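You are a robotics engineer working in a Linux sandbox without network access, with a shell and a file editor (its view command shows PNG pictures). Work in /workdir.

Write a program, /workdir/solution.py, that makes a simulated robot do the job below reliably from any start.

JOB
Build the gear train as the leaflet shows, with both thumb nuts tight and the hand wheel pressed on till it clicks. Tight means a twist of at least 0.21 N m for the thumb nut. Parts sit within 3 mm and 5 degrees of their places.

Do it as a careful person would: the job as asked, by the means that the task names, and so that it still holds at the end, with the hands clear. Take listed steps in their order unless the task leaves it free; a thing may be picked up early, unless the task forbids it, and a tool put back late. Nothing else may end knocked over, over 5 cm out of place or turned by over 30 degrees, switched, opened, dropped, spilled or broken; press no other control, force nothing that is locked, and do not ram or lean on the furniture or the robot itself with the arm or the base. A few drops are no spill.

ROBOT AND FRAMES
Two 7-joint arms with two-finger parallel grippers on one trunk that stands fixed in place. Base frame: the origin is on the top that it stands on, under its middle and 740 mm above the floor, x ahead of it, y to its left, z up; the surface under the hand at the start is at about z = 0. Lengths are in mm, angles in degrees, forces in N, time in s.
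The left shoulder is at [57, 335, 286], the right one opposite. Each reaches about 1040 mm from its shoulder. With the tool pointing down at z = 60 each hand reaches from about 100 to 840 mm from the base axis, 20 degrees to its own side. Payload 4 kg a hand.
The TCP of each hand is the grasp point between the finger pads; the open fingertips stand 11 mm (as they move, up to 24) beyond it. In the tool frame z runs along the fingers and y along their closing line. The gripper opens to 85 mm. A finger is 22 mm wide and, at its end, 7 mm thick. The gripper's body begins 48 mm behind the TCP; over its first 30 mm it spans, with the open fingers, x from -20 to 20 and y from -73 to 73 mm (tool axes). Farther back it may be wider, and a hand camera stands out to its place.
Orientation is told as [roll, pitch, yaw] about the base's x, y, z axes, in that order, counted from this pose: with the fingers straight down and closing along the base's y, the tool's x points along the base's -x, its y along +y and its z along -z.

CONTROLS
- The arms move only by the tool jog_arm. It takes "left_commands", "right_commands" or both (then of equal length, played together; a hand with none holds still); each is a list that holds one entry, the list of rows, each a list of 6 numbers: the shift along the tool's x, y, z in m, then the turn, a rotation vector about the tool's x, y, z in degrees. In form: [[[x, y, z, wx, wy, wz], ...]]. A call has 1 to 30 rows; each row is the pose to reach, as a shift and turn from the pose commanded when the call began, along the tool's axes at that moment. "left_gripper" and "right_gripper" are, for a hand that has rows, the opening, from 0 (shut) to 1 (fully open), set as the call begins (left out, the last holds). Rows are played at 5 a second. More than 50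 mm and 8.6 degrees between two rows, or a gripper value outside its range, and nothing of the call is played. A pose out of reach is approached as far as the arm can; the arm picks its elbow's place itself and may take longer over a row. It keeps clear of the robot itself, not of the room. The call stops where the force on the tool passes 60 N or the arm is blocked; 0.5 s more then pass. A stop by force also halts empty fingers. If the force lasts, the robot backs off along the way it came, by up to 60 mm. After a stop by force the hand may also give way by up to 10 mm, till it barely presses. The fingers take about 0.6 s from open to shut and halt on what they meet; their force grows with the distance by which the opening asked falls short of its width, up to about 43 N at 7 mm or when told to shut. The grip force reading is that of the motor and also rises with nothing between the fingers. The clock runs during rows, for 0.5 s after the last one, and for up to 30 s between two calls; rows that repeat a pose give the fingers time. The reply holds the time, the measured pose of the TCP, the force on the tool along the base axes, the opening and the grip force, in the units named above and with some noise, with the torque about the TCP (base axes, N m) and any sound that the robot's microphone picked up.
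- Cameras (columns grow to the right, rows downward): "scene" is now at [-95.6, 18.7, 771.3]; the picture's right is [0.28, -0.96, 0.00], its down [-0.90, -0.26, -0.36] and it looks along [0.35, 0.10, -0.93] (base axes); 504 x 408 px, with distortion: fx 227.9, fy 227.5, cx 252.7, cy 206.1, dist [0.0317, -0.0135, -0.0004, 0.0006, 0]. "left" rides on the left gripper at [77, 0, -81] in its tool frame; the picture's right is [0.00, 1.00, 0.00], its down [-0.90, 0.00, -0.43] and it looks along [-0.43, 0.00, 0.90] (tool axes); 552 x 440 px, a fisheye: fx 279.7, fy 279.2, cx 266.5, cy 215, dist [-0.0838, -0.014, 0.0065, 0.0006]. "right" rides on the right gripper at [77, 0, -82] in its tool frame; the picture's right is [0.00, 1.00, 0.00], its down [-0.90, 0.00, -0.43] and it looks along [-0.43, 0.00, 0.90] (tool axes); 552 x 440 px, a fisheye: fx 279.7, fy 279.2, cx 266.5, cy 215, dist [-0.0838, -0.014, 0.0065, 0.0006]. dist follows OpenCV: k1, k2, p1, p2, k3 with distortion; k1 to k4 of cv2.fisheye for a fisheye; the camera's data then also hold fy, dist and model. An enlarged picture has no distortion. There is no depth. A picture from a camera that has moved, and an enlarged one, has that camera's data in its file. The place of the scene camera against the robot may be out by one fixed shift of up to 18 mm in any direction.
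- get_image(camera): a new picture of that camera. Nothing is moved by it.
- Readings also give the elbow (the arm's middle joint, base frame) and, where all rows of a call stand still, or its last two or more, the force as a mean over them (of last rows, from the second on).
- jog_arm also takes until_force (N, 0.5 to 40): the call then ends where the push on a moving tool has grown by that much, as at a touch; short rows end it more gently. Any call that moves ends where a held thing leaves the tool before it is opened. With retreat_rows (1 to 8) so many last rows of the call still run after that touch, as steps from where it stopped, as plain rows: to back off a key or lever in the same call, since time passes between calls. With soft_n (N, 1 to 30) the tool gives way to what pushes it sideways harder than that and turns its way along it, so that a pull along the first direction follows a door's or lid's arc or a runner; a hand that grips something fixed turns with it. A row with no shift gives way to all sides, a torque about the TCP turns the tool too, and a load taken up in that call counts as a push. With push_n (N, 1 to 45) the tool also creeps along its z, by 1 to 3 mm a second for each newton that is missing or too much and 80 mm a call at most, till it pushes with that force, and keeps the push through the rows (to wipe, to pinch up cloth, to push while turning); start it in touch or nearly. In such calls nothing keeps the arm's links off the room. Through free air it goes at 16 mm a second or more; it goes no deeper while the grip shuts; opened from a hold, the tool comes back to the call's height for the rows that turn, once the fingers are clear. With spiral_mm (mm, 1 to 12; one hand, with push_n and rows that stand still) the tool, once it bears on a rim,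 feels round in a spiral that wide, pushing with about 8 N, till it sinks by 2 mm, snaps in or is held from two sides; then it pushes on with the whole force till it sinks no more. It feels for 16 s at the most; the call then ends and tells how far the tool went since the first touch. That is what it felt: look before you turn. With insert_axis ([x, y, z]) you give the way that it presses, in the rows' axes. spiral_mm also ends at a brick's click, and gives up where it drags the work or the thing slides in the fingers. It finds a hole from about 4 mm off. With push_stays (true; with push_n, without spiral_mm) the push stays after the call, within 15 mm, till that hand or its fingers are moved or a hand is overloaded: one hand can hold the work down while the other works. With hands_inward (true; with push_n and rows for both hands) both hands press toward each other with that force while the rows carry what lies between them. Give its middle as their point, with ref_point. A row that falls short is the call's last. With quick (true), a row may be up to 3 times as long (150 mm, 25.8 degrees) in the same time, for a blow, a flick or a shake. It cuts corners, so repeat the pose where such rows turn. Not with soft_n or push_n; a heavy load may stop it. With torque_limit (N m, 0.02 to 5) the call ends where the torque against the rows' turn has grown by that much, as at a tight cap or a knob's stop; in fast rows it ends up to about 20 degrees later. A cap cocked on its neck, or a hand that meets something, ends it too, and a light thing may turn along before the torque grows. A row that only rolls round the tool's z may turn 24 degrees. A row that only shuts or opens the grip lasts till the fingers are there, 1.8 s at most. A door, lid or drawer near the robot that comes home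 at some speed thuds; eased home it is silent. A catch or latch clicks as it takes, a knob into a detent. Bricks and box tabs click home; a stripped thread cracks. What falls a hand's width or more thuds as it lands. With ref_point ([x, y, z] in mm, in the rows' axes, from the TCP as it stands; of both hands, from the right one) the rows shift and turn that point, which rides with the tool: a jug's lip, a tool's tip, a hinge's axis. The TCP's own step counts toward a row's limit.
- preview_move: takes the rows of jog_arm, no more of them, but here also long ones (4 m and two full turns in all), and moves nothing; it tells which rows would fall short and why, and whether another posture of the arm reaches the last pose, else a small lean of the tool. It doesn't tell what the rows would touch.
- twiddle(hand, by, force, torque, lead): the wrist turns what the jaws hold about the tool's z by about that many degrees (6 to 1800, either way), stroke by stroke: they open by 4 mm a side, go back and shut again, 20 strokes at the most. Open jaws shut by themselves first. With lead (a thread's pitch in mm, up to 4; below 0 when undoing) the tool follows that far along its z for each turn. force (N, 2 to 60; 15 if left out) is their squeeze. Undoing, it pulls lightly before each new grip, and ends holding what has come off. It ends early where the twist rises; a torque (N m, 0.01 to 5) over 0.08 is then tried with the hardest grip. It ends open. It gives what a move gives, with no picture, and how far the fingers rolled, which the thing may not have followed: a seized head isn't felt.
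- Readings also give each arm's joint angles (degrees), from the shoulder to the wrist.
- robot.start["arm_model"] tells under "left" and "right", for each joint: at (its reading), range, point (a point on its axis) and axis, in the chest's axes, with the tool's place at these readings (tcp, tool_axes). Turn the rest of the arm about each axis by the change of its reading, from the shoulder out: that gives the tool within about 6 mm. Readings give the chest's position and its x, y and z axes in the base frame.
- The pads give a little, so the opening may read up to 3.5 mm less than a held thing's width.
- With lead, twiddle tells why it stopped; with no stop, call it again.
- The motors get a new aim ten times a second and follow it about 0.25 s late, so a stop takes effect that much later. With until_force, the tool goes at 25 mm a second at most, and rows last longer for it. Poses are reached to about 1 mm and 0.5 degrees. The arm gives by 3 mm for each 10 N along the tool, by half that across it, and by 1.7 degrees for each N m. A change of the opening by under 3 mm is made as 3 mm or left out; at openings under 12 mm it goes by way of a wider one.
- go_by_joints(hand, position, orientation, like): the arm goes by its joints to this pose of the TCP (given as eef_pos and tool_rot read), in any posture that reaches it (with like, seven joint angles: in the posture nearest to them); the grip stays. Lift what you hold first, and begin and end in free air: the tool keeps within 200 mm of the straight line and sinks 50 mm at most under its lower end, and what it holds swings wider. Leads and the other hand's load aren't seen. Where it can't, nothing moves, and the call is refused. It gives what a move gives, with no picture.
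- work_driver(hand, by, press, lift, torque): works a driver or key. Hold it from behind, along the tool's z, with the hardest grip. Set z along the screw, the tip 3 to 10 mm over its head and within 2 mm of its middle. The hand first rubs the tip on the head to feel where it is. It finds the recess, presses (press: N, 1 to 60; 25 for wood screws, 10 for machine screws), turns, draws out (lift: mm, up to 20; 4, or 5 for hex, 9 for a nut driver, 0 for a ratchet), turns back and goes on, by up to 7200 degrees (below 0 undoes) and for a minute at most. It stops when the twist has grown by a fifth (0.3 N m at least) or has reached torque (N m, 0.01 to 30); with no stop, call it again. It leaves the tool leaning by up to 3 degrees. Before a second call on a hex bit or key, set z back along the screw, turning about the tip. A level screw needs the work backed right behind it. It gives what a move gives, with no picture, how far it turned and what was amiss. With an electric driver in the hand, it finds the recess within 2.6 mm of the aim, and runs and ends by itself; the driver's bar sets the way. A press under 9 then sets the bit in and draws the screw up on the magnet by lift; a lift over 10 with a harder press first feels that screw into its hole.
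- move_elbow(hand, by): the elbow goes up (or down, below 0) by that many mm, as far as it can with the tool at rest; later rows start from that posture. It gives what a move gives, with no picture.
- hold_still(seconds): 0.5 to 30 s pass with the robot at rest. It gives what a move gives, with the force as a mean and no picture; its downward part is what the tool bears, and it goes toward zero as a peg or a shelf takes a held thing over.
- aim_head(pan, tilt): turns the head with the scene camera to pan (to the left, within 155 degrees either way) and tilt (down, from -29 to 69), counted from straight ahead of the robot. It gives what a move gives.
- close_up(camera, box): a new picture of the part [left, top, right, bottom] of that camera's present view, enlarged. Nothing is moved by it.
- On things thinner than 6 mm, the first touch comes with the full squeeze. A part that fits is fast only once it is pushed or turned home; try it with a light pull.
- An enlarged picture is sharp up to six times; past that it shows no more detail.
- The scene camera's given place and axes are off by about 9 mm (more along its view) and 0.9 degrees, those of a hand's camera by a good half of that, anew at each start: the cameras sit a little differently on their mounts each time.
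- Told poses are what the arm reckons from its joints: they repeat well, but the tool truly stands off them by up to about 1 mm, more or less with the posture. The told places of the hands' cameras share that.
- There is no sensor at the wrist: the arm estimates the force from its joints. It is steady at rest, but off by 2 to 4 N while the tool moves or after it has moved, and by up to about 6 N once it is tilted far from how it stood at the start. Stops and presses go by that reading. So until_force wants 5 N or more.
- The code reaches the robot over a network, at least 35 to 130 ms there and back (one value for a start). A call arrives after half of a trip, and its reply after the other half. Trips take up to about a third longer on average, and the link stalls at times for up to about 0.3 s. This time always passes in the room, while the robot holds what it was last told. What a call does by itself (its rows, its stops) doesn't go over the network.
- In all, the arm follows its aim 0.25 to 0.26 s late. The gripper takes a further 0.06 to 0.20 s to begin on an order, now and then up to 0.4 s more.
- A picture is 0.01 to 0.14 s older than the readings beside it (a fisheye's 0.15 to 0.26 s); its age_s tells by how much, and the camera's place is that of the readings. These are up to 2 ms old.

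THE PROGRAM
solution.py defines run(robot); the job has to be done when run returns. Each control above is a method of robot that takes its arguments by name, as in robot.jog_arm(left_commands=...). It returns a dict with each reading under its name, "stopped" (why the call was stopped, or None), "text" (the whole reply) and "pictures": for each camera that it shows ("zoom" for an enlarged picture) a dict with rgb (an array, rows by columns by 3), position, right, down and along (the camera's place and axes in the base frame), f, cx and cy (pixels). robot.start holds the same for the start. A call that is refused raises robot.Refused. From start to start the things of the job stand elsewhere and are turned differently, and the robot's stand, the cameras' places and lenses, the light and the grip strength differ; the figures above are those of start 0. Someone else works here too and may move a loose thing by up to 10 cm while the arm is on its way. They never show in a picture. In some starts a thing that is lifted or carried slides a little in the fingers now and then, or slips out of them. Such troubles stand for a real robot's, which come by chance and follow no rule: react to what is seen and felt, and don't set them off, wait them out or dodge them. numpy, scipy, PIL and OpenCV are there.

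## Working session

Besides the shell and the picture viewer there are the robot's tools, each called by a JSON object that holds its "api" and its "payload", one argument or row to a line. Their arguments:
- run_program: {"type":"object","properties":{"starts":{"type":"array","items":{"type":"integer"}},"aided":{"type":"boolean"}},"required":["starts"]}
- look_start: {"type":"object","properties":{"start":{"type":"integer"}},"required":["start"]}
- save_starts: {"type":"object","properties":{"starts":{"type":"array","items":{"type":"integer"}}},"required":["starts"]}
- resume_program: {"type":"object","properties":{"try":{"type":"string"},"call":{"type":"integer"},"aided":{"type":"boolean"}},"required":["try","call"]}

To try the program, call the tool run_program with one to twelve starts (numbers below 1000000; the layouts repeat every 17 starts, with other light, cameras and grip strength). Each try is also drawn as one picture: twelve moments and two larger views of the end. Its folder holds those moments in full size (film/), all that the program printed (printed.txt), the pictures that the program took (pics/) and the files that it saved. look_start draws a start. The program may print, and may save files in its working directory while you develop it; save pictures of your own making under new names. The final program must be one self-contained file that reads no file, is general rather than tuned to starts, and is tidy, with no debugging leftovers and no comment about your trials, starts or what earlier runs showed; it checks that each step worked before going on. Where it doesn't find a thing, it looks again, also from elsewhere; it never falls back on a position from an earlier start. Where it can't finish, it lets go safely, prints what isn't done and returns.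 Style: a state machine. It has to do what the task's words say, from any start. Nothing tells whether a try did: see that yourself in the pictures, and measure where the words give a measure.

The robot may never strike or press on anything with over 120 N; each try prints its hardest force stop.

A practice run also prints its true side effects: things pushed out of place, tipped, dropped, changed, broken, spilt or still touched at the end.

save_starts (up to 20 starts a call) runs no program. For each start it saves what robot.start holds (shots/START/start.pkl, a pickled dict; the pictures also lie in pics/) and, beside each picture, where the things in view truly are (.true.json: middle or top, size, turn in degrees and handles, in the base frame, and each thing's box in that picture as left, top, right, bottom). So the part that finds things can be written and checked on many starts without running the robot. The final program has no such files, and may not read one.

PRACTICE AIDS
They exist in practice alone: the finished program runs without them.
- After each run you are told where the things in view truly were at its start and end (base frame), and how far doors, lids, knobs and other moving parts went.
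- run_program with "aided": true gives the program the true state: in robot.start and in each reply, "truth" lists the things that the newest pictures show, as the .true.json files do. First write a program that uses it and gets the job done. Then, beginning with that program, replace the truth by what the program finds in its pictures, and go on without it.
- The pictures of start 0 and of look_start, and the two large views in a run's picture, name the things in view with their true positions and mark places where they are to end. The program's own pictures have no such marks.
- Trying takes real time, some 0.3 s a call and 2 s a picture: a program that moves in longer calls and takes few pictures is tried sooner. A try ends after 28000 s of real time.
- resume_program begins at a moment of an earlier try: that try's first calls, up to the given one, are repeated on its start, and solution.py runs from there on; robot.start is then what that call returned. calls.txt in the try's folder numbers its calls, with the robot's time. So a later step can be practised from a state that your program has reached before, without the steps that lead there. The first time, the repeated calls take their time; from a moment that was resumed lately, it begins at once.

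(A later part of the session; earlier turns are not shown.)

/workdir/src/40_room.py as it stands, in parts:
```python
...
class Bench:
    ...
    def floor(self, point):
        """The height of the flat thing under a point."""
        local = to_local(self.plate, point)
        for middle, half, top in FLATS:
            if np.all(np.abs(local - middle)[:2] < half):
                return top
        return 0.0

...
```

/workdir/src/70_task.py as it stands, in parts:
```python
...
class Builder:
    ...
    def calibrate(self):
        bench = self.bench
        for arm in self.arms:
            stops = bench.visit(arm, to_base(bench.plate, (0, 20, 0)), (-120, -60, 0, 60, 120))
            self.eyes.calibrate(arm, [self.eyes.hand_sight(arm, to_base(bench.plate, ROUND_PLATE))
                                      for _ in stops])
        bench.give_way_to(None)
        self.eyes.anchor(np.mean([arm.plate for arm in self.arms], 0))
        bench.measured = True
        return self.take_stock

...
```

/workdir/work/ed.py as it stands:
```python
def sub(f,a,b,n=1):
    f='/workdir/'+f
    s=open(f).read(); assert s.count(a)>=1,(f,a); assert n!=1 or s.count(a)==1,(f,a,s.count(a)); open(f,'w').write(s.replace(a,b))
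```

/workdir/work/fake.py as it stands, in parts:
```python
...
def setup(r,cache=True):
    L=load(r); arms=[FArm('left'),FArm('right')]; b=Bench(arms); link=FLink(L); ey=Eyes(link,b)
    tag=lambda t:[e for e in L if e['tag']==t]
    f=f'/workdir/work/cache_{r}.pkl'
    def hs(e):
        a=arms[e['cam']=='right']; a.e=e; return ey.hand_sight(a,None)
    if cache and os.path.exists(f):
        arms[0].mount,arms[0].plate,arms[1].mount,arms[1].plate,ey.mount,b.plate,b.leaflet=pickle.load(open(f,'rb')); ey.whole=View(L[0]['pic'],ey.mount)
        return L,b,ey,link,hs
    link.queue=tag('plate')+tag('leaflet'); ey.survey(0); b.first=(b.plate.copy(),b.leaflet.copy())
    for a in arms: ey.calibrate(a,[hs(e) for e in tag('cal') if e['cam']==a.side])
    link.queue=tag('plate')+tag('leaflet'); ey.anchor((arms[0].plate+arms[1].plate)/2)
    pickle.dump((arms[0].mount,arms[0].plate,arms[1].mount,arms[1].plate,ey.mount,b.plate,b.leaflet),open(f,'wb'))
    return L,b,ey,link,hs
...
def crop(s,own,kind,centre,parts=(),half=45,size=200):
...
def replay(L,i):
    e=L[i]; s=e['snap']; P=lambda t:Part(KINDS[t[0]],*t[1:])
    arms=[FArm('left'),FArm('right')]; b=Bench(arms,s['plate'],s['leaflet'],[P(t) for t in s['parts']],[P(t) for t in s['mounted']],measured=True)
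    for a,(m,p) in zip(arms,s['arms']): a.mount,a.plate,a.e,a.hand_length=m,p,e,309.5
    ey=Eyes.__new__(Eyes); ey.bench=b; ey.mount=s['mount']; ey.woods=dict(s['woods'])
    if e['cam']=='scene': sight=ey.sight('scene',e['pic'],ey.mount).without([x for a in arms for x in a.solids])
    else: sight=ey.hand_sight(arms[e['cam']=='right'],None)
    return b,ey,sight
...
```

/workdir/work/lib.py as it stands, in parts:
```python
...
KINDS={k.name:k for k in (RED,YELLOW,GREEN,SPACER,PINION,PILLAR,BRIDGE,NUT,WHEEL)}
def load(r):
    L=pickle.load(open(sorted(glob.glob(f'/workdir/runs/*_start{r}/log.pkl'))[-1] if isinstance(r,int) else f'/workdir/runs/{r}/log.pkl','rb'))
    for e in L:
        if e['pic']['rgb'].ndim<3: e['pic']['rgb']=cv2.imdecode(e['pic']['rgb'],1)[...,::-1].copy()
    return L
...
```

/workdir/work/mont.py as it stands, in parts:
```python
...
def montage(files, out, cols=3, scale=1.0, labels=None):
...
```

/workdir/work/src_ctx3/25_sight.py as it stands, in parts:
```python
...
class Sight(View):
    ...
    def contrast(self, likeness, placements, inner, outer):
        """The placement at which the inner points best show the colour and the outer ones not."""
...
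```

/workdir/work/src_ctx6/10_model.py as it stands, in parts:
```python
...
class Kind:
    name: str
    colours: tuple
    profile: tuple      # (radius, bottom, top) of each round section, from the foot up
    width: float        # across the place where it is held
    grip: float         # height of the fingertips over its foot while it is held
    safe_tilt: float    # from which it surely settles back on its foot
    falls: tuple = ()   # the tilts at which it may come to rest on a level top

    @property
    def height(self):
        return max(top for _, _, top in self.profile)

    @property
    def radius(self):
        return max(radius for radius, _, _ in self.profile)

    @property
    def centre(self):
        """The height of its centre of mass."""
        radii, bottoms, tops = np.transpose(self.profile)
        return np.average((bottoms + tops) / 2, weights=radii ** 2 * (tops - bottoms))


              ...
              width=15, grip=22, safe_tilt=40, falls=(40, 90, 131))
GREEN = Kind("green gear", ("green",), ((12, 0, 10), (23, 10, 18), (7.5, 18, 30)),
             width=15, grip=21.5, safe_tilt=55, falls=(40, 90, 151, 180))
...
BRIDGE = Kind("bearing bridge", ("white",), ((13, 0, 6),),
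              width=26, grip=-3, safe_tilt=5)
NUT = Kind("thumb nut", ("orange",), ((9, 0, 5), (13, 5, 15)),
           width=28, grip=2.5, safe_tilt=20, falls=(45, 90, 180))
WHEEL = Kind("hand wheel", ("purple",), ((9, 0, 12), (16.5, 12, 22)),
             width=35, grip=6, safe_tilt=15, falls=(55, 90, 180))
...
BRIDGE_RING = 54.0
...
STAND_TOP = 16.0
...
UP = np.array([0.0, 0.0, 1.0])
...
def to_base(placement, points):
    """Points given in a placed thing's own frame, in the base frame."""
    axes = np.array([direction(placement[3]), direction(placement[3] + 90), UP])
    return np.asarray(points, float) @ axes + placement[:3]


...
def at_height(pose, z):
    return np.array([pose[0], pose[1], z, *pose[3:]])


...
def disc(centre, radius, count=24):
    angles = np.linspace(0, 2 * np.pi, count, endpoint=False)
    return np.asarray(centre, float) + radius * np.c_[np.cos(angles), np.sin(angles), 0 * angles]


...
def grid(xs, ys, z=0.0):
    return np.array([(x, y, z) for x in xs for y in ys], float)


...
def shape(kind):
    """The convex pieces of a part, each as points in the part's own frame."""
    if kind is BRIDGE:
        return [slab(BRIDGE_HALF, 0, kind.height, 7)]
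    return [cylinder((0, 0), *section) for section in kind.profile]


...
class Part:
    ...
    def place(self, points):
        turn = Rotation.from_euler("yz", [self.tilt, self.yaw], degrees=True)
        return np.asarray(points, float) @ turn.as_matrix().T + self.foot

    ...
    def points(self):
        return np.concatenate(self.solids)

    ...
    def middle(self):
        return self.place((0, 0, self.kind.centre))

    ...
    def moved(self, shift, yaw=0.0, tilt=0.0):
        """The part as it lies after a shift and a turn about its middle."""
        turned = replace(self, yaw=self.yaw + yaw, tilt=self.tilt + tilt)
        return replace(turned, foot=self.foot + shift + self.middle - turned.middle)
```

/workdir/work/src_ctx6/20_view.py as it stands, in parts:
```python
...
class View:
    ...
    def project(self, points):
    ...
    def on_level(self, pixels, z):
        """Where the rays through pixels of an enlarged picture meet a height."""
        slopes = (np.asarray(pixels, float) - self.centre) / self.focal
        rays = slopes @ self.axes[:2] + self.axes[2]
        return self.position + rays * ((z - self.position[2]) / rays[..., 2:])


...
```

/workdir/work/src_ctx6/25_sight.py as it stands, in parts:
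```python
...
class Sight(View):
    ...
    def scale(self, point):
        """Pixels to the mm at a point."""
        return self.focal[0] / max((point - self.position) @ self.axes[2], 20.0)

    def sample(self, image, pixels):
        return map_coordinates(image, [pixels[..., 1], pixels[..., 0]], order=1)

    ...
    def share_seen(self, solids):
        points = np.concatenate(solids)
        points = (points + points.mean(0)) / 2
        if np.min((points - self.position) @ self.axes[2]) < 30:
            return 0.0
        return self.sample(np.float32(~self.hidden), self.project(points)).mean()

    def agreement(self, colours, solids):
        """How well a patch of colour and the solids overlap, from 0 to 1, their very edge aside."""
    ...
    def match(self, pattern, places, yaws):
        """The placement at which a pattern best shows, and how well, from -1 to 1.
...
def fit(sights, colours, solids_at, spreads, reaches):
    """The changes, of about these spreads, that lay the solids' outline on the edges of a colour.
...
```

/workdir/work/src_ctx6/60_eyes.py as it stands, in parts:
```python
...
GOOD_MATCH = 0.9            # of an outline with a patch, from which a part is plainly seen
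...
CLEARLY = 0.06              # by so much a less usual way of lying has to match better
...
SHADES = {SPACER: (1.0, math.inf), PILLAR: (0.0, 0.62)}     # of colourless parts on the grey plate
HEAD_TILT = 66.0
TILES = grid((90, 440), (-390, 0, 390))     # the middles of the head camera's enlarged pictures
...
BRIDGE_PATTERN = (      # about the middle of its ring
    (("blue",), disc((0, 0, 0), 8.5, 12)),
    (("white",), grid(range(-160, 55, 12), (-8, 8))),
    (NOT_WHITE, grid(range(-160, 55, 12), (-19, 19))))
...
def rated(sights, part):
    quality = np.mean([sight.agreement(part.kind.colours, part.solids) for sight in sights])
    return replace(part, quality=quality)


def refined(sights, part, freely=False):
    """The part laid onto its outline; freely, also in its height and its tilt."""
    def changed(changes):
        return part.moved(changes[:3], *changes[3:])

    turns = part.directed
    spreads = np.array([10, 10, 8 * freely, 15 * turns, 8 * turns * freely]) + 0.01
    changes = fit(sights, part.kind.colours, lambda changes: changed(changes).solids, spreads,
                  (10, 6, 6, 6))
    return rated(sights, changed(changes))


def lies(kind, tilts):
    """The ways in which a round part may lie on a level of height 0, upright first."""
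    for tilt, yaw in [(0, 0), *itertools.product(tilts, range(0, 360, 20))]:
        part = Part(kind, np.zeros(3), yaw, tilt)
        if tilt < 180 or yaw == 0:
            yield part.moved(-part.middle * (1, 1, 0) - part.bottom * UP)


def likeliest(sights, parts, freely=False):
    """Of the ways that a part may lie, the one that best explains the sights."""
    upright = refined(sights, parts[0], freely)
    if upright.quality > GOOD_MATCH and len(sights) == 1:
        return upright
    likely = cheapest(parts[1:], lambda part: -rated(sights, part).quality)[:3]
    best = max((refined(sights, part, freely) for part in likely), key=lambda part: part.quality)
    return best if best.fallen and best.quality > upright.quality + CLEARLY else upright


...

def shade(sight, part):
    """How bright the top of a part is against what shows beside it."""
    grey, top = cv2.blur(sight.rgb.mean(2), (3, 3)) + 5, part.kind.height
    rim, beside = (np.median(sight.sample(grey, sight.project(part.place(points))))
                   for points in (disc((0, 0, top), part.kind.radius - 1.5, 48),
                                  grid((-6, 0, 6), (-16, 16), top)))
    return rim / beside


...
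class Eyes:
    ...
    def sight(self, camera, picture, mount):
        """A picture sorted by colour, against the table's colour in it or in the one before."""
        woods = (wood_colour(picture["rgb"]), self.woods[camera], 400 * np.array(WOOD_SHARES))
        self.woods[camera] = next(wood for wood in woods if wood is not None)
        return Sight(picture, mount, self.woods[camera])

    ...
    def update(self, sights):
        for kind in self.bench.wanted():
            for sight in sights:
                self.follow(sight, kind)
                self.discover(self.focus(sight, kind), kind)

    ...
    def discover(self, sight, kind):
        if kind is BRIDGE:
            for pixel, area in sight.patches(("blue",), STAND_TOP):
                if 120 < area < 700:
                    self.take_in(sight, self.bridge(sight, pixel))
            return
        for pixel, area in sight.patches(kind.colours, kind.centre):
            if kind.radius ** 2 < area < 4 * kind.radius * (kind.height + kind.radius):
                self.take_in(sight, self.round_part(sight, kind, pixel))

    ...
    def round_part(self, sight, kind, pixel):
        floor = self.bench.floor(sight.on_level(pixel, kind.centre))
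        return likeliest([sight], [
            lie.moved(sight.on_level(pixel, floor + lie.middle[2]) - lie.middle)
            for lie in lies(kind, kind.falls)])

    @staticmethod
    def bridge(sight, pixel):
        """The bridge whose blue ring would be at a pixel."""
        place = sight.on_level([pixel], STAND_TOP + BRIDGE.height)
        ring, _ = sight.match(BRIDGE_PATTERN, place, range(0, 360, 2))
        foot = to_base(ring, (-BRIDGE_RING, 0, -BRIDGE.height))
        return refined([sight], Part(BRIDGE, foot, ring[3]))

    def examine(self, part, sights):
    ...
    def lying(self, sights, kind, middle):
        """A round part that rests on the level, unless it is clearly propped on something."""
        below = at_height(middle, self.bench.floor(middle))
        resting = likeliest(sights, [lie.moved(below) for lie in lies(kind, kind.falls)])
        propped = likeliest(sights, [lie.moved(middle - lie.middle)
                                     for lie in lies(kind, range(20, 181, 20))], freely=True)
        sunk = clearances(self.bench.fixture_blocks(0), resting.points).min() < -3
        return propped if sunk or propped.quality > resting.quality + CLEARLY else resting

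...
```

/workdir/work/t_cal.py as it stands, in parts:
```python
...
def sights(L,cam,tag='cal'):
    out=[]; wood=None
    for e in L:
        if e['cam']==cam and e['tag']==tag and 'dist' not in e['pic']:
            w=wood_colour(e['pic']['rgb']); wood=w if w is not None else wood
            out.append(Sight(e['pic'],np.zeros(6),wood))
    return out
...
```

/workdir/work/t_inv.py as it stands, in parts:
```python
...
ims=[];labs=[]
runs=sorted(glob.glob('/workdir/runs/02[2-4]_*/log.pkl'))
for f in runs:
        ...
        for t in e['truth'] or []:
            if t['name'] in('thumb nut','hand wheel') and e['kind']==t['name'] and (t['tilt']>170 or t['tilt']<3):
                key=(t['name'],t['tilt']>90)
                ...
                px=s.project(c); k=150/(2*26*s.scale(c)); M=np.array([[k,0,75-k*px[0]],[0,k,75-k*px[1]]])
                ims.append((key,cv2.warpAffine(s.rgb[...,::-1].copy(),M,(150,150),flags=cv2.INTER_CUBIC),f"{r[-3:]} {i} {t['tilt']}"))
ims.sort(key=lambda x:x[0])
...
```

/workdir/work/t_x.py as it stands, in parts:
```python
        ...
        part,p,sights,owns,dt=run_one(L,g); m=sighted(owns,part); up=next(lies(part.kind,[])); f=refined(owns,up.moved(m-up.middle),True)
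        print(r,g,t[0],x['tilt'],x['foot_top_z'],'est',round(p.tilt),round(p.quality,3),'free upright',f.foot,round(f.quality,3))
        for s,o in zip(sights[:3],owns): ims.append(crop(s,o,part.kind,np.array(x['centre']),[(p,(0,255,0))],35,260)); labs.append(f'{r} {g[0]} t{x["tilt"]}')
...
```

View /workdir/work/m.png

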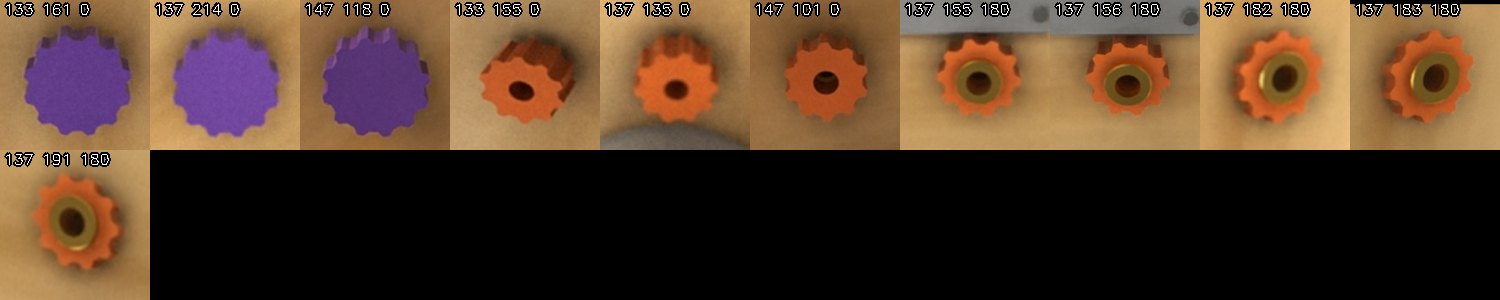

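```bash
cd /workdir/work; cat > t_inv2.py <<'EOF'
from fake import *
import glob
ims=[];labs=[]
runs=sorted(glob.glob('/workdir/runs/02[2-4]_*/log.pkl'))+sorted(glob.glob('/workdir/runs/018_*/log.pkl'))
def plain(sight,part):
    # colour at inner rings vs outer ring on the top
    rgb=cv2.blur(sight.rgb.astype(np.float32),(3,3)); k=part.kind
    def ring(r): 
        px=sight.project(disc((*part.middle[:2],part.points[:,2].max()),r,48))
        return np.array([np.median(sight.sample(rgb[...,c],px)) for c in range(3)])
    return ring
for f in runs:
    r=f.split('/')[-2]; L=load(r); n={}
    for i,e in enumerate(L):
        if e['cam']=='scene' or 'snap' not in e or e['state'] in('calibrate',): continue
        for t in e['truth'] or []:
            if t['name'] in('thumb nut','hand wheel') and (t['tilt']>160 or t['tilt']<3):
                key=(t['name'],t['tilt']>90)
                if n.get(key,0)>=(8 if key[1] else 2): continue
                b,ey,s=replay(L,i); kind=KINDS[t['name']]; c=np.array(t['centre'],float)
                p=Part(kind,c-kind.height/2*UP)
                if s.share_seen(p.solids)<.7 or np.linalg.norm(s.position-c)>330: continue
                n[key]=n.get(key,0)+1
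                p=refined([s],p)
                ring=plain(s,p); a=ring(1.5 if kind is WHEEL else 6.3); o=ring(14 if kind is WHEEL else 10.5)
                px=s.project(c); k=150/(2*26*s.scale(c)); M=np.array([[k,0,75-k*px[0]],[0,k,75-k*px[1]]])
                ims.append((key,cv2.warpAffine(s.rgb[...,::-1].copy(),M,(150,150),flags=cv2.INTER_CUBIC),f"{r[-3:]} {i} {t['tilt']}",(a/o).round(2),round(p.quality,2)))
ims.sort(key=lambda x:x[0])
for x in ims: print(x[0],x[2:],)
sel=[x for x in ims if x[0][1]]
montage([x[1] for x in sel],'/workdir/work/m.png',10,1,[x[2] for x in sel]); print(len(ims))
EOF
python3 t_inv2.py | sed 's/array//; s/np.float64//' | awk '{print}' | cut -c1-110
```

```text
('hand wheel', False) ('123 102 0', ([1.01, 0.99, 1.03], dtype=float32), (0.99))
('hand wheel', False) ('123 119 0', ([1.01, 1.01, 1.01], dtype=float32), (0.98))
('hand wheel', False) ('124 35 0', ([1.01, 1.  , 1.01], dtype=float32), (0.98))
('hand wheel', False) ('124 39 0', ([1.01, 1.01, 1.01], dtype=float32), (0.98))
('hand wheel', False) ('127 97 0', ([1.01, 1.02, 1.01], dtype=float32), (0.97))
('hand wheel', False) ('127 111 0', ([1.  , 1.01, 1.01], dtype=float32), (0.99))
('hand wheel', False) ('128 29 0', ([0., 0., 0.], dtype=float32), (0.96))
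('hand wheel', False) ('128 30 0', ([1.01, 1.02, 1.01], dtype=float32), (0.96))
('hand wheel', False) ('133 147 0', ([nan, nan, nan], dtype=float32), (1.0))
('hand wheel', False) ('133 161 0', ([1.  , 1.02, 1.01], dtype=float32), (0.96))
('hand wheel', False) ('135 129 0', ([0.99, 0.99, 1.  ], dtype=float32), (0.97))
('hand wheel', False) ('147 21 0', ([1.  , 1.  , 1.01], dtype=float32), (0.99))
('hand wheel', False) ('147 23 0', ([0.96, 0.95, 1.11], dtype=float32), (1.0))
('hand wheel', False) ('137 66 0', ([1.  , 0.99, 1.  ], dtype=float32), (0.98))
('hand wheel', False) ('137 77 0', ([0.99, 0.99, 1.07], dtype=float32), (0.98))
('hand wheel', False) ('139 83 0', ([0.99, 1.  , 1.05], dtype=float32), (0.98))
('hand wheel', False) ('139 159 0', ([0.99, 0.97, 1.02], dtype=float32), (0.98))
('hand wheel', False) ('146 111 0', ([1.01, 1.01, 1.01], dtype=float32), (1.0))
('hand wheel', False) ('147 21 0', ([0.99, 0.99, 1.  ], dtype=float32), (0.99))
('hand wheel', False) ('147 95 0', ([1.  , 1.01, 1.  ], dtype=float32), (0.99))
('hand wheel', True) ('147 126 169', ([0.38, 0.27, 0.44], dtype=float32), (0.96))
('hand wheel', True) ('147 127 169', ([0.34, 0.3 , 0.35], dtype=float32), (0.95))
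('hand wheel', True) ('147 128 169', ([0.39, 0.4 , 0.39], dtype=float32), (0.96))
('hand wheel', True) ('147 129 169', ([0.3 , 0.24, 0.31], dtype=float32), (0.92))
('hand wheel', True) ('147 130 169', ([0.26, 0.17, 0.31], dtype=float32), (0.91))
('thumb nut', False) ('123 73 0', ([1.  , 1.  , 0.99], dtype=float32), (0.99))
('thumb nut', False) ('123 81 0', ([1., 1., 1.], dtype=float32), (1.0))
('thumb nut', False) ('124 76 0', ([1., 1., 1.], dtype=float32), (1.0))
('thumb nut', False) ('124 77 0', ([1., 1., 1.], dtype=float32), (1.0))
('thumb nut', False) ('125 57 0', ([1.01, 1.02, 1.07], dtype=float32), (0.99))
('thumb nut', False) ('125 124 0', ([nan, nan, nan], dtype=float32), (1.0))
('thumb nut', False) ('127 78 0', ([1.  , 1.01, 1.02], dtype=float32), (0.99))
('thumb nut', False) ('127 114 0', ([1.  , 1.01, 1.05], dtype=float32), (1.0))
('thumb nut', False) ('128 87 0', ([1.  , 1.  , 0.99], dtype=float32), (0.99))
('thumb nut', False) ('128 88 0', ([inf, inf, inf], dtype=float32), (0.99))
('thumb nut', False) ('131 91 0', ([1.  , 1.  , 1.01], dtype=float32), (1.0))
('thumb nut', False) ('131 91 0', ([1.  , 1.01, 1.01], dtype=float32), (0.99))
('thumb nut', False) ('133 21 0', ([1.  , 1.  , 1.02], dtype=float32), (1.0))
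('thumb nut', False) ('133 21 0', ([1.  , 1.  , 0.99], dtype=float32), (0.97))
('thumb nut', False) ('135 56 0', ([1.02, 1.02, 1.02], dtype=float32), (1.0))
('thumb nut', False) ('135 76 0', ([1.02, 1.02, 1.02], dtype=float32), (1.0))
('thumb nut', False) ('139 23 0', ([1., 1., 1.], dtype=float32), (1.0))
('thumb nut', False) ('139 24 0', ([1.01, 1.01, 1.01], dtype=float32), (0.99))
('thumb nut', False) ('143 45 0', ([1.01, 1.01, 1.03], dtype=float32), (0.99))
('thumb nut', False) ('143 46 0', ([1., 1., 1.], dtype=float32), (0.98))
('thumb nut', False) ('147 30 0', ([1., 1., 1.], dtype=float32), (0.99))
('thumb nut', False) ('136 68 0', ([1.  , 1.  , 1.01], dtype=float32), (0.98))
('thumb nut', False) ('136 68 0', ([1.  , 0.98, 0.96], dtype=float32), (0.99))
('thumb nut', False) ('137 88 0', ([0.99, 0.98, 0.97], dtype=float32), (1.0))
('thumb nut', False) ('137 104 0', ([1., 1., 1.], dtype=float32), (0.99))
('thumb nut', False) ('138 109 0', ([1.  , 1.01, 1.05], dtype=float32), (0.98))
('thumb nut', False) ('139 23 0', ([1., 1., 1.], dtype=float32), (1.0))
('thumb nut', False) ('139 24 0', ([1.01, 1.02, 1.02], dtype=float32), (0.99))
('thumb nut', False) ('146 35 0', ([nan, nan, nan], dtype=float32), (0.99))
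('thumb nut', False) ('146 111 0', ([1.01, 1.01, 0.99], dtype=float32), (1.0))
('thumb nut', False) ('147 27 0', ([1.  , 1.01, 1.  ], dtype=float32), (0.99))
('thumb nut', False) ('147 60 0', ([1., 1., 1.], dtype=float32), (0.99))
('thumb nut', True) ('137 155 180', ([0.6 , 0.93, 0.83], dtype=float32), (0.97))
('thumb nut', True) ('137 156 180', ([0.59, 0.94, 0.82], dtype=float32), (0.96))
('thumb nut', True) ('137 182 180', ([0.63, 0.95, 0.84], dtype=float32), (0.99))
('thumb nut', True) ('137 183 180', ([0.61, 0.97, 0.86], dtype=float32), (0.99))
('thumb nut', True) ('137 191 180', ([0.67, 1.03, 0.93], dtype=float32), (0.99))
('thumb nut', True) ('137 192 180', ([0.66, 1.03, 0.89], dtype=float32), (0.98))
('thumb nut', True) ('137 200 180', ([0.62, 0.94, 0.88], dtype=float32), (0.99))
('thumb nut', True) ('137 201 180', ([0.62, 0.97, 0.89], dtype=float32), (0.99))
65/workdir/work/t_inv2.py:27: RuntimeWarning: invalid value encountered in divide
  ims.append((key,cv2.warpAffine(s.rgb[...,::-1].copy(),M,(150,150),flags=cv2.INTER_CUBIC),f"{r[-3:]} {i} {t['tilt']}",(a/o).round(2),round(p.quality,2)))
/workdir/work/t_inv2.py:27: RuntimeWarning: divide by zero encountered in divide
  ims.append((key,cv2.warpAffine(s.rgb[...,::-1].copy(),M,(150,150),flags=cv2.INTER_CUBIC),f"{r[-3:]} {i} {t['tilt']}",(a/o).round(2),round(p.quality,2)))
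```

View /workdir/work/m.png

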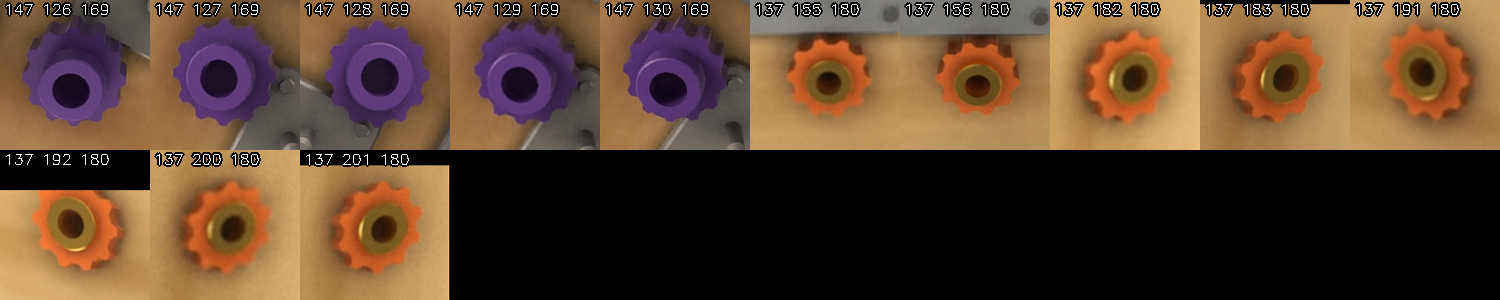

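```bash
cd /workdir/work; cat > t_inv3.py <<'EOF'
from fake import *
import glob
ims=[];labs=[]
runs=sorted(glob.glob('/workdir/runs/02[2-4]_*/log.pkl'))
for f in runs:
    r=f.split('/')[-2]; L=load(r); n={}
    for i,e in enumerate(L):
        if e['cam']=='scene' or 'snap' not in e or e['state'] in('calibrate',): continue
        for t in e['truth'] or []:
            if t['name'] in('thumb nut','hand wheel','green gear') and 12<t['tilt']<(165 if t['name']!='green gear' else 181) and t['foot_top_z'][0]<25:
                key=(t['name'],t['tilt'])
                if n.get(key,0)>=3: continue
                b,ey,s=replay(L,i); kind=KINDS[t['name']]; c=np.array(t['centre'],float)
                p=Part(kind,c-kind.height/2*UP)
                if s.share_seen(p.solids)<.7 or np.linalg.norm(s.position-c)>330: continue
                n[key]=n.get(key,0)+1
                k2=replace(kind,colours=('orange','yellow')) if kind is NUT else kind
                ims.append((key,crop(s,s,k2,c,[],32,190),f"{r[-3:]} {i} {t['tilt']}"))
ims.sort(key=lambda x:x[0])
montage([x[1] for x in ims],'/workdir/work/m.png',8,1,[x[2] for x in ims]); print(len(ims))
EOF
python3 t_inv3.py; grep -h -A14 "^DROP" /workdir/runs/02[24]*/detail.txt | grep -c x; grep -h "DROP" /workdir/runs/02[24]*/printed.txt | sed 's/.*DROP//' | awk '{print $1,$2}' | sort | uniq -c
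```

```text
11
0
      5 bearing bridge
     13 blue pinion
      6 green gear
      2 hand wheel
     20 long pillar
      6 red gear
      8 short spacer
      3 thumb nut
      5 yellow gear
```

View /workdir/work/m.png

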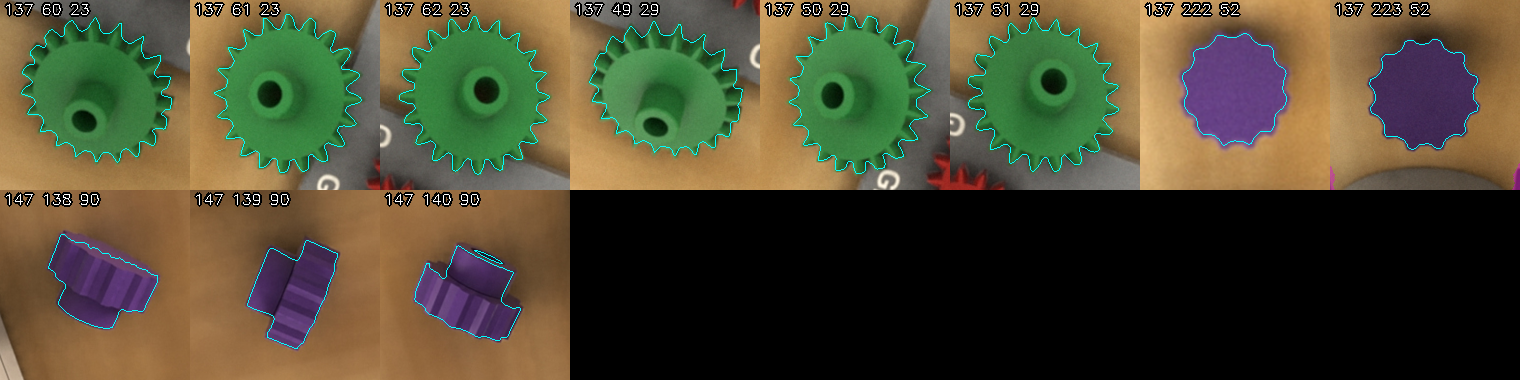

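```bash
cd /workdir/work; cat > e2.py <<'EOF'
from ed import sub
sub('src/10_model.py','''NUT = Kind("thumb nut", ("orange",), ((9, 0, 5), (13, 5, 15)),
           width=28, grip=2.5, safe_tilt=20, falls=(45, 90, 180))
WHEEL = Kind("hand wheel", ("purple",), ((9, 0, 12), (16.5, 12, 22)),''','''NUT = Kind("thumb nut", ("orange",), ((8, 0, 3), (13, 3, 15)),
           width=28, grip=2.5, safe_tilt=20, falls=(90, 180))
WHEEL = Kind("hand wheel", ("purple",), ((10, 0, 10), (16.5, 10, 22)),''')
sub('src/10_model.py','''    @property
    def directed(self):''','''    @property
    def colours(self):
        """A toppled nut shows its brass neck."""
        return self.kind.colours + ("yellow",) * (self.kind is NUT and self.toppled)

    @property
    def directed(self):''')
sub('src/60_eyes.py','sight.agreement(part.kind.colours, part.solids)','sight.agreement(part.colours, part.solids)')
sub('src/60_eyes.py','''    changes = fit(sights, part.kind.colours, lambda changes: changed(changes).solids, spreads,
                  (10, 6, 6, 6))''','''    changes = fit(sights, part.colours, lambda changes: changed(changes).solids, spreads,
                  (10, 6, 6, 6))''')
sub('src/60_eyes.py','''    """The ways in which a round part may lie on a level of height 0, upright first."""
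    for tilt, yaw in [(0, 0), *itertools.product(tilts, range(0, 360, 20))]:
        part = Part(kind, np.zeros(3), yaw, tilt)
        if tilt < 180 or yaw == 0:''','''    """The ways in which a round part may lie at these tilts, on a level of height 0."""
    for tilt, yaw in itertools.product(tilts, range(0, 360, 20)):
        part = Part(kind, np.zeros(3), yaw, tilt)
        if part.directed or yaw == 0:''')
sub('src/60_eyes.py','''    """Of the ways that a part may lie, the one that best explains the sights."""
    upright = refined(sights, parts[0], freely)
    if upright.quality > GOOD_MATCH and len(sights) == 1:
        return upright''','''    """Of the ways that a part may lie, the first, unless another clearly suits the sights better."""
    first = refined(sights, parts[0], freely)
    if first.quality > GOOD_MATCH and len(sights) == 1:
        return first''')
sub('src/60_eyes.py','''best.quality > upright.quality + CLEARLY else upright''','''best.quality > first.quality + CLEARLY else first''')
sub('src/60_eyes.py','''            for lie in lies(kind, kind.falls)])

    @staticmethod''','''            for lie in lies(kind, (0, *kind.falls))])

    @staticmethod''')
sub('src/60_eyes.py','''        below = at_height(middle, self.bench.floor(middle))
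        resting = likeliest(sights, [lie.moved(below) for lie in lies(kind, kind.falls)])
        propped = likeliest(sights, [lie.moved(middle - lie.middle)
                                     for lie in lies(kind, range(20, 181, 20))], freely=True)
''','''        falls, tilts = (0, *kind.falls), range(0, 181, 20)
        if kind in UNDERSIDES:
            order = -1 if shows_underside(sights, Part(kind, middle - kind.centre * UP)) else 1
            falls, tilts = falls[::order][:-1], tilts[::order][:-3]
        below = at_height(middle, self.bench.floor(middle))
        resting = likeliest(sights, [lie.moved(below) for lie in lies(kind, falls)])
        propped = likeliest(sights, [lie.moved(middle - lie.middle) for lie in lies(kind, tilts)],
                            freely=True)
''')
sub('src/60_eyes.py','''def shade(sight, part):
    """How bright the top of a part is against what shows beside it."""
    grey, top = cv2.blur(sight.rgb.mean(2), (3, 3)) + 5, part.kind.height
    rim, beside = (np.median(sight.sample(grey, sight.project(part.place(points))))
                   for points in (disc((0, 0, top), part.kind.radius - 1.5, 48),
                                  grid((-6, 0, 6), (-16, 16), top)))
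    return rim / beside
''','''def contrast(sight, image, part, first, second):
    """How bright an image is at some points of a part's top, against some others."""
    image = cv2.blur(np.float32(image), (3, 3))
    pixels = (sight.project(part.place(points + part.kind.height * UP)) for points in (first, second))
    first, second = (np.median(sight.sample(image, some)) + 5 for some in pixels)
    return first / second


def shade(sight, part):
    """How bright the top of a part is against what shows beside it."""
    return contrast(sight, sight.rgb.mean(2), part, disc((0, 0, 0), part.kind.radius - 1.5, 48),
                    grid((-6, 0, 6), (-16, 16)))


def shows_underside(sights, part):
    """A nut or the wheel has much the same outline on its head, but is less red near its axis."""
    part = refined(sights, part, freely=True)
    rings = [disc((0, 0, 0), radius) for radius in (UNDERSIDES[part.kind], part.kind.radius - 2.5)]
    return np.median([contrast(sight, sight.rgb[..., 0], part, *rings) for sight in sights]) < 0.82
''')
sub('src/60_eyes.py','''HEAD_TILT = 66.0''','''UNDERSIDES = {NUT: 6.3, WHEEL: 1.5}     # the radius at which the brass neck or the bore shows
HEAD_TILT = 66.0''')
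EOF
python3 e2.py; python3 t_exam.py 024_start137 024_start147 022_start133 022_start135 024_start138 2>&1 | grep "nut\|wheel"
```

```text
(no output)
```

```bash
cd /workdir; for s in 137 138 139 146 147; do echo == $s; f=runs/024_start$s/detail.txt; n=$(grep -n "CARRY bearing\|GRASP bearing" $f | head -1 | cut -d: -f1); [ -n "$n" ] && tail -n +$n $f | grep "^DROP\|SETBACK\|part bearing\|plan \|FAILED\|^INSPECT" | head -14 | cut -c1-170; done
```

```text
== 137
  plan right [361.8  62.8  16. ] [404.9   0.   -3.   26.   16.    0.    0. ] 45 None
   part bearing bridge [360.3  63.4  16. ] yaw 225 tilt -0 q 1.00  | err [-0.7 -0.6  0. ] tilt 0
INSPECT bearing bridge cpu 33
SETBACK it is not home
   part bearing bridge [300.8 123.3  62. ] yaw 225 tilt 0 q 0.97 checked | err [-0.2 -0.7  6. ] tilt 2
  plan right [300.8 123.3  62. ] [404.8   0.   -3.   26.   16.    0.    0. ] 45 None
   part bearing bridge [300.8 123.3  62. ] yaw 225 tilt 0 q 0.97 checked | err [-0.2 -0.7  6. ] tilt 2
INSPECT bearing bridge cpu 34
  plan right [43.3 64.8 -0. ] [419.9 -30.    2.5  28.   16.    0.    0. ] 65 [130.8 123.3   0. ]
DROP
  plan left [ 216.5 -140.8    0. ] [284.9   0.    2.5  28.   16.    0.    0. ] 45 None
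INSPECT thumb nut cpu 37
SETBACK it is not on its pin
  plan left [105.9 -66.1   0. ] [314.9   0.    2.5  28.   16.    0.    0. ] 45 None
== 138
  plan right [326.9  28.5  16. ] [405.1   0.   -3.   26.   16.    0.    0. ] 45 None
   part bearing bridge [325.7  28.1  16. ] yaw 225 tilt 0 q 1.00  | err [0.7 0.1 0. ] tilt 0
DROP
   part bearing bridge [306.7  50.3  16. ] yaw 225 tilt -0 q 0.77 
   part bearing bridge [303.6  48.   12. ] yaw 225 tilt 0 q 0.77 checked
  plan right [303.6  48.   12. ] [404.7  18.   -3.   26.    7.   90.    5. ] 45 [180.3 173.1   0. ]
   part bearing bridge [305.   49.5  12. ] yaw 225 tilt 0 q 0.71 checked
SETBACK the fingers closed to 0.0 mm
   part bearing bridge [305.6  51.2  16. ] yaw 225 tilt -0 q 0.72 
   part bearing bridge [304.9  49.4  12.2] yaw 225 tilt -1 q 0.76 checked
  plan right [304.9  49.4  12.2] [404.8   0.   -3.   26.    7.    0.    5. ] 45 [180.3 173.1   0. ]
   part bearing bridge [304.4  48.9  12.2] yaw 225 tilt -1 q 0.82 checked
SETBACK the fingers closed to 0.0 mm
   part bearing bridge [305.9  51.3  16. ] yaw 225 tilt -0 q 0.74 
== 139
  plan right [311.9 201.1  16. ] [449.9   0.   -3.   26.   16.    0.    0. ] 90 None
   part bearing bridge [309.9 200.2  16. ] yaw 270 tilt 0 q 1.00  | err [-0.1  0.2  0. ] tilt 0
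DROP
   part bearing bridge [188.2 161.3  16. ] yaw 269 tilt -0 q 0.88  | err [-36.8 -34.7 -59. ] tilt 2
   part bearing bridge [179.1 117.5  16. ] yaw 269 tilt -0 q 0.85  | err [-45.9 -78.5 -59. ] tilt 2
   part bearing bridge [180.8 196.6  16. ] yaw 269 tilt 0 q 0.94  | err [-44.2   0.6 -59. ] tilt 2
   part bearing bridge [253.7 191.6  16. ] yaw 270 tilt -0 q 0.87  | err [ 28.7  -4.4 -59. ] tilt 2
   part bearing bridge [269.5 200.3  16. ] yaw 271 tilt -0 q 0.87  | err [ 44.5   4.3 -59. ] tilt 2
FAILED
== 146
  plan right [346.9  57.6  16. ] [407.2   0.   -3.   26.   16.    0.    0. ] 45 None
   part bearing bridge [358.9  64.4  16. ] yaw 227 tilt -0 q 1.00 
DROP
FAILED
== 147
  plan right [361.9  64.1  16. ] [404.7   0.   -3.   26.   16.    0.    0. ] 45 None
   part bearing bridge [360.5  63.8  16. ] yaw 225 tilt -0 q 1.00  | err [-0.5 -0.2  0. ] tilt 0
DROP
   part bearing bridge [220.5 186.5  16. ] yaw 223 tilt 0 q 0.98  | err [-7.5 -4.5 16. ] tilt 0
   part bearing bridge [228.1 191.2   1.7] yaw 223 tilt 0 q 0.99 checked | err [0.1 0.2 1.7] tilt 0
  plan right [228.1 191.2   1.7] [402.7   0.   -3.   26.   16.    0.    0. ] 45 None
   part bearing bridge [228.2 191.1   1.7] yaw 223 tilt 0 q 1.00 checked | err [0.2 0.1 1.7] tilt 0
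INSPECT bearing bridge cpu 31
  plan right [364.1 -14.1  -0. ] [479.7   0.    2.5  28.   16.    0.    0. ] 45 None
INSPECT thumb nut cpu 32
  plan left [ 261.6 -199.7   -0. ] [239.7   0.    2.5  28.   16.    0.    0. ] -135 None
DROP
  plan left [ 260.1 -179.3    0. ] [224.7   0.    2.5  28.   16.    0.    0. ] -135 None
INSPECT thumb nut cpu 34
```

```bash
cd /workdir/work; python3 t_exam.py 024_start137 024_start147 022_start133 2>&1 | tail -30; cat > t_br.py <<'EOF'
from fake import *
ims=[];labs=[]
for r in (138,139,146):
    L=load(r); idx=[i for i,e in enumerate(L) if e['step']==7 and e['state'] in('examine','search') and e['cam']!='scene']
    print(r,idx[:12])
    for i in idx[:4]:
        im=L[i]['pic']['rgb'][...,::-1]; k=380/max(im.shape); o=np.zeros((380,380,3),np.uint8); s=cv2.resize(im,None,fx=k,fy=k,interpolation=cv2.INTER_AREA); o[:s.shape[0],:s.shape[1]]=s[:380,:380]; ims.append(o); labs.append(f'{r} {i}')
montage(ims,'/workdir/work/m.png',4,1,labs)
EOF
python3 t_br.py; tail -n 30 /workdir/runs/024_start146/printed.txt | grep -i "bridge" | cut -c1-300; ls /workdir/runs/024_start146
```

```text
024_start137 35 3 short spacer tilt 0/0 q 0.99 err [ 0.5 -0.5  0. ] 0.5s 
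024_start137 49 3 green gear tilt 0/29 q 0.89 err [ 1. -2. -5.] 0.8s <<<
024_start137 60 3 green gear tilt 0/23 q 0.91 err [ 0.8 -1.5 -4. ] 0.8s <<<
024_start137 74 3 blue pinion tilt 103/103 q 0.97 err [ 0.1 -0.4 -0.1] 0.7s 
024_start137 85 3 blue pinion tilt 103/103 q 0.97 err [0.  0.1 0.9] 0.7s 
024_start137 90 3 blue pinion tilt 103/103 q 0.96 err [ 0.3 -0.3 -0.1] 0.7s 
024_start137 95 3 blue pinion tilt -0/0 q 0.77 err [0.6 0.1 0. ] 0.7s <<<
024_start137 112 3 long pillar tilt 90/90 q 0.95 err [ 0.1 -1.2  1. ] 0.5s 
024_start137 117 3 long pillar tilt 0/0 q 0.84 err [-0.3 -0.6  0.5] 0.5s 
Traceback (most recent call last):
  File "/workdir/work/t_exam.py", line 21, in <module>
    part,p,sights,owns,dt=run_one(L,g)
                          ~~~~~~~^^^^^
  File "/workdir/work/t_exam.py", line 8, in run_one
    sights=[replay(L,i)[2] for i in g]; owns=[ey.focus(s,part.kind,but=part) for s in sights]; old=list(b.parts); t0=time.time(); ey.examine(part,sights)
                                                                                                                                  ~~~~~~~~~~^^^^^^^^^^^^^
  File "solution_src", line 1538, in examine
  File "solution_src", line 1546, in lying
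  File "solution_src", line 1359, in shows_underside
  File "solution_src", line 1308, in refined
  File "solution_src", line 1295, in rated
  File "solution_src", line 253, in colours
TypeError: can't multiply sequence by non-int of type 'numpy.bool'
138 [142, 143, 144, 145, 160, 161, 162, 163, 178, 179, 180, 181]
139 [132, 133, 134, 135, 136, 137, 138, 139, 140, 141, 142, 143]
146 [155, 156, 157, 158, 159, 160, 161, 162, 163, 164, 165, 166]
E M E R E DROP bearing bridge at [ -1.   0. 119.]
bearing bridge: it is nowhere to be seen
S FAILED bearing bridge
Not done: bearing bridge, thumb nut, thumb nut, hand wheel
calls.txt
detail.txt
film
film.png
log.pkl
pics
printed.txt
solution.py
```

View /workdir/work/m.png

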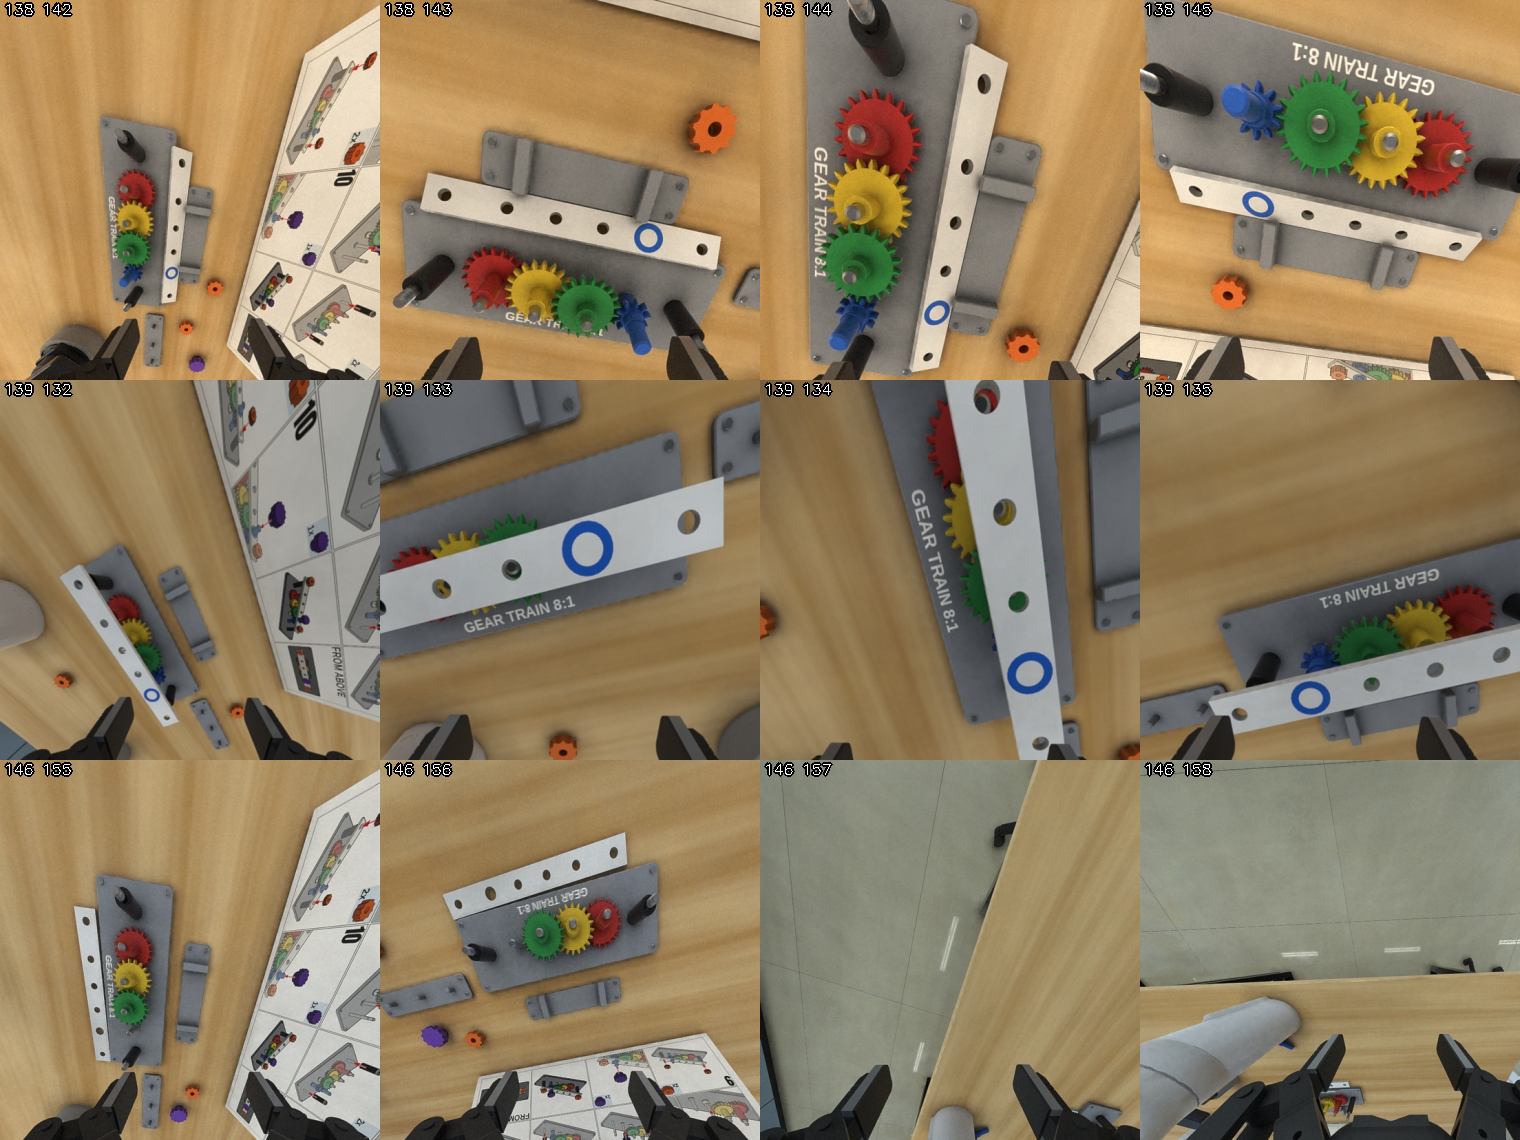

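```bash
cd /workdir/work; cat > e3.py <<'EOF'
from ed import sub
sub('src/10_model.py','''        return self.kind.colours + ("yellow",) * (self.kind is NUT and self.toppled)''','''        return self.kind.colours + (("yellow",) if self.kind is NUT and self.toppled else ())''')
sub('src/60_eyes.py','''        """The bridge whose blue ring would be at a pixel."""
        place = sight.on_level([pixel], STAND_TOP + BRIDGE.height)
        ring, _ = sight.match(BRIDGE_PATTERN, place, range(0, 360, 2))
        foot = to_base(ring, (-BRIDGE_RING, 0, -BRIDGE.height))
        return refined([sight], Part(BRIDGE, foot, ring[3]))
''','''        """The bridge whose blue ring would be at a pixel; its length in the picture tells how high."""
        def at_level(z):
            place = sight.on_level([pixel], z + BRIDGE.height)
            ring, _ = sight.match(BRIDGE_PATTERN, place, range(0, 360, 2))
            foot = to_base(ring, (-BRIDGE_RING, 0, -BRIDGE.height))
            return refined([sight], Part(BRIDGE, foot, ring[3]))

        low = at_level(STAND_TOP)
        if low.quality > 1 - CLEARLY:
            return low
        high = max(map(at_level, (45, 75)), key=lambda part: part.quality)
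        return high if high.quality > low.quality + CLEARLY else low
''')
sub('src/60_eyes.py','if 120 < area < 700:','if 120 < area < 1200:')
EOF
python3 e3.py; python3 t_exam.py 024_start137 024_start147 022_start133 022_start135 2>&1 | grep "nut\|wheel\|Err"; cat > t_br2.py <<'EOF'
from fake import *
L=load(139)
for i,e in enumerate(L):
    if e['step']==7 and e['state'] in('take_stock','search','examine') and i<150:
        b,ey,s=replay(L,i); b.parts=[p for p in b.parts if p.kind is not BRIDGE]; ey.update([s])
        t=[t for t in e['truth'] if t['name']=='bearing bridge']
        print(i,e['cam'],e['state'],[(p.foot.round(1),round(p.yaw),round(p.quality,2)) for p in b.parts if p.kind is BRIDGE],t and t[0]['centre'])
EOF
python3 t_br2.py
```

```text
024_start137 143 3 thumb nut tilt 0/0 q 0.97 err [-0.5 -0.8 -0.5] 0.5s 
024_start137 208 3 thumb nut tilt 180/180 q 0.98 err [-0.5 -0.6 -0.5] 0.5s 
024_start137 224 3 hand wheel tilt 0/0 q 0.97 err [ 0.2 -0.2  0. ] 0.5s 
024_start147 112 3 thumb nut tilt 0/0 q 0.97 err [-0.9  0.8 -0.5] 0.5s 
024_start147 126 3 hand wheel tilt 180/169 q 0.98 err [0.3 0.1 1.8] 0.5s <<<
024_start147 138 3 hand wheel tilt 90/90 q 0.93 err [-0.9  0.7 -0.5] 0.5s 
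024_start147 143 3 hand wheel tilt 0/0 q 0.97 err [-1.2  0.8  0. ] 0.5s 
120 scene take_stock [] [225.0, 196.0, 78.0]
121 scene take_stock [] [225.0, 196.0, 78.0]
122 scene take_stock [] [225.0, 196.0, 78.0]
123 scene take_stock [] [225.0, 196.0, 78.0]
124 scene take_stock [] [225.0, 196.0, 78.0]
125 scene take_stock [] [225.0, 196.0, 78.0]
126 scene search [] [225.0, 196.0, 78.0]
127 scene search [] [225.0, 196.0, 78.0]
128 scene search [] [225.0, 196.0, 78.0]
129 scene search [] [225.0, 196.0, 78.0]
130 scene search [] [225.0, 196.0, 78.0]
131 scene search [] [225.0, 196.0, 78.0]
132 right search [] [225.0, 196.0, 78.0]
133 right examine [] [225.0, 196.0, 78.0]
134 right examine [] [225.0, 196.0, 78.0]
135 right examine [(array([225.8, 193.4,  75. ]), 270, np.float64(0.99))] [225.0, 196.0, 78.0]
136 right search [] [225.0, 196.0, 78.0]
137 left search [] [225.0, 196.0, 78.0]
138 left search [] [225.0, 196.0, 78.0]
139 left search [] [225.0, 196.0, 78.0]
140 left search [] [225.0, 196.0, 78.0]
141 right examine [] [225.0, 196.0, 78.0]
142 right examine [] [225.0, 196.0, 78.0]
143 right examine [] [225.0, 196.0, 78.0]
144 right search [(array([180.8, 196.7,  16. ]), 269, np.float64(0.94))] [225.0, 196.0, 78.0]
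145 right examine [] [225.0, 196.0, 78.0]
146 right examine [] [225.0, 196.0, 78.0]
147 right examine [(array([225.6, 192.3,  75. ]), 270, np.float64(0.98))] [225.0, 196.0, 78.0]
148 right search [(array([210.6, 188.9,  45. ]), 269, np.float64(0.98))] [225.0, 196.0, 78.0]
149 right search [(array([239.7, 186.6,  45. ]), 270, np.float64(0.99))] [225.0, 196.0, 78.0]
```

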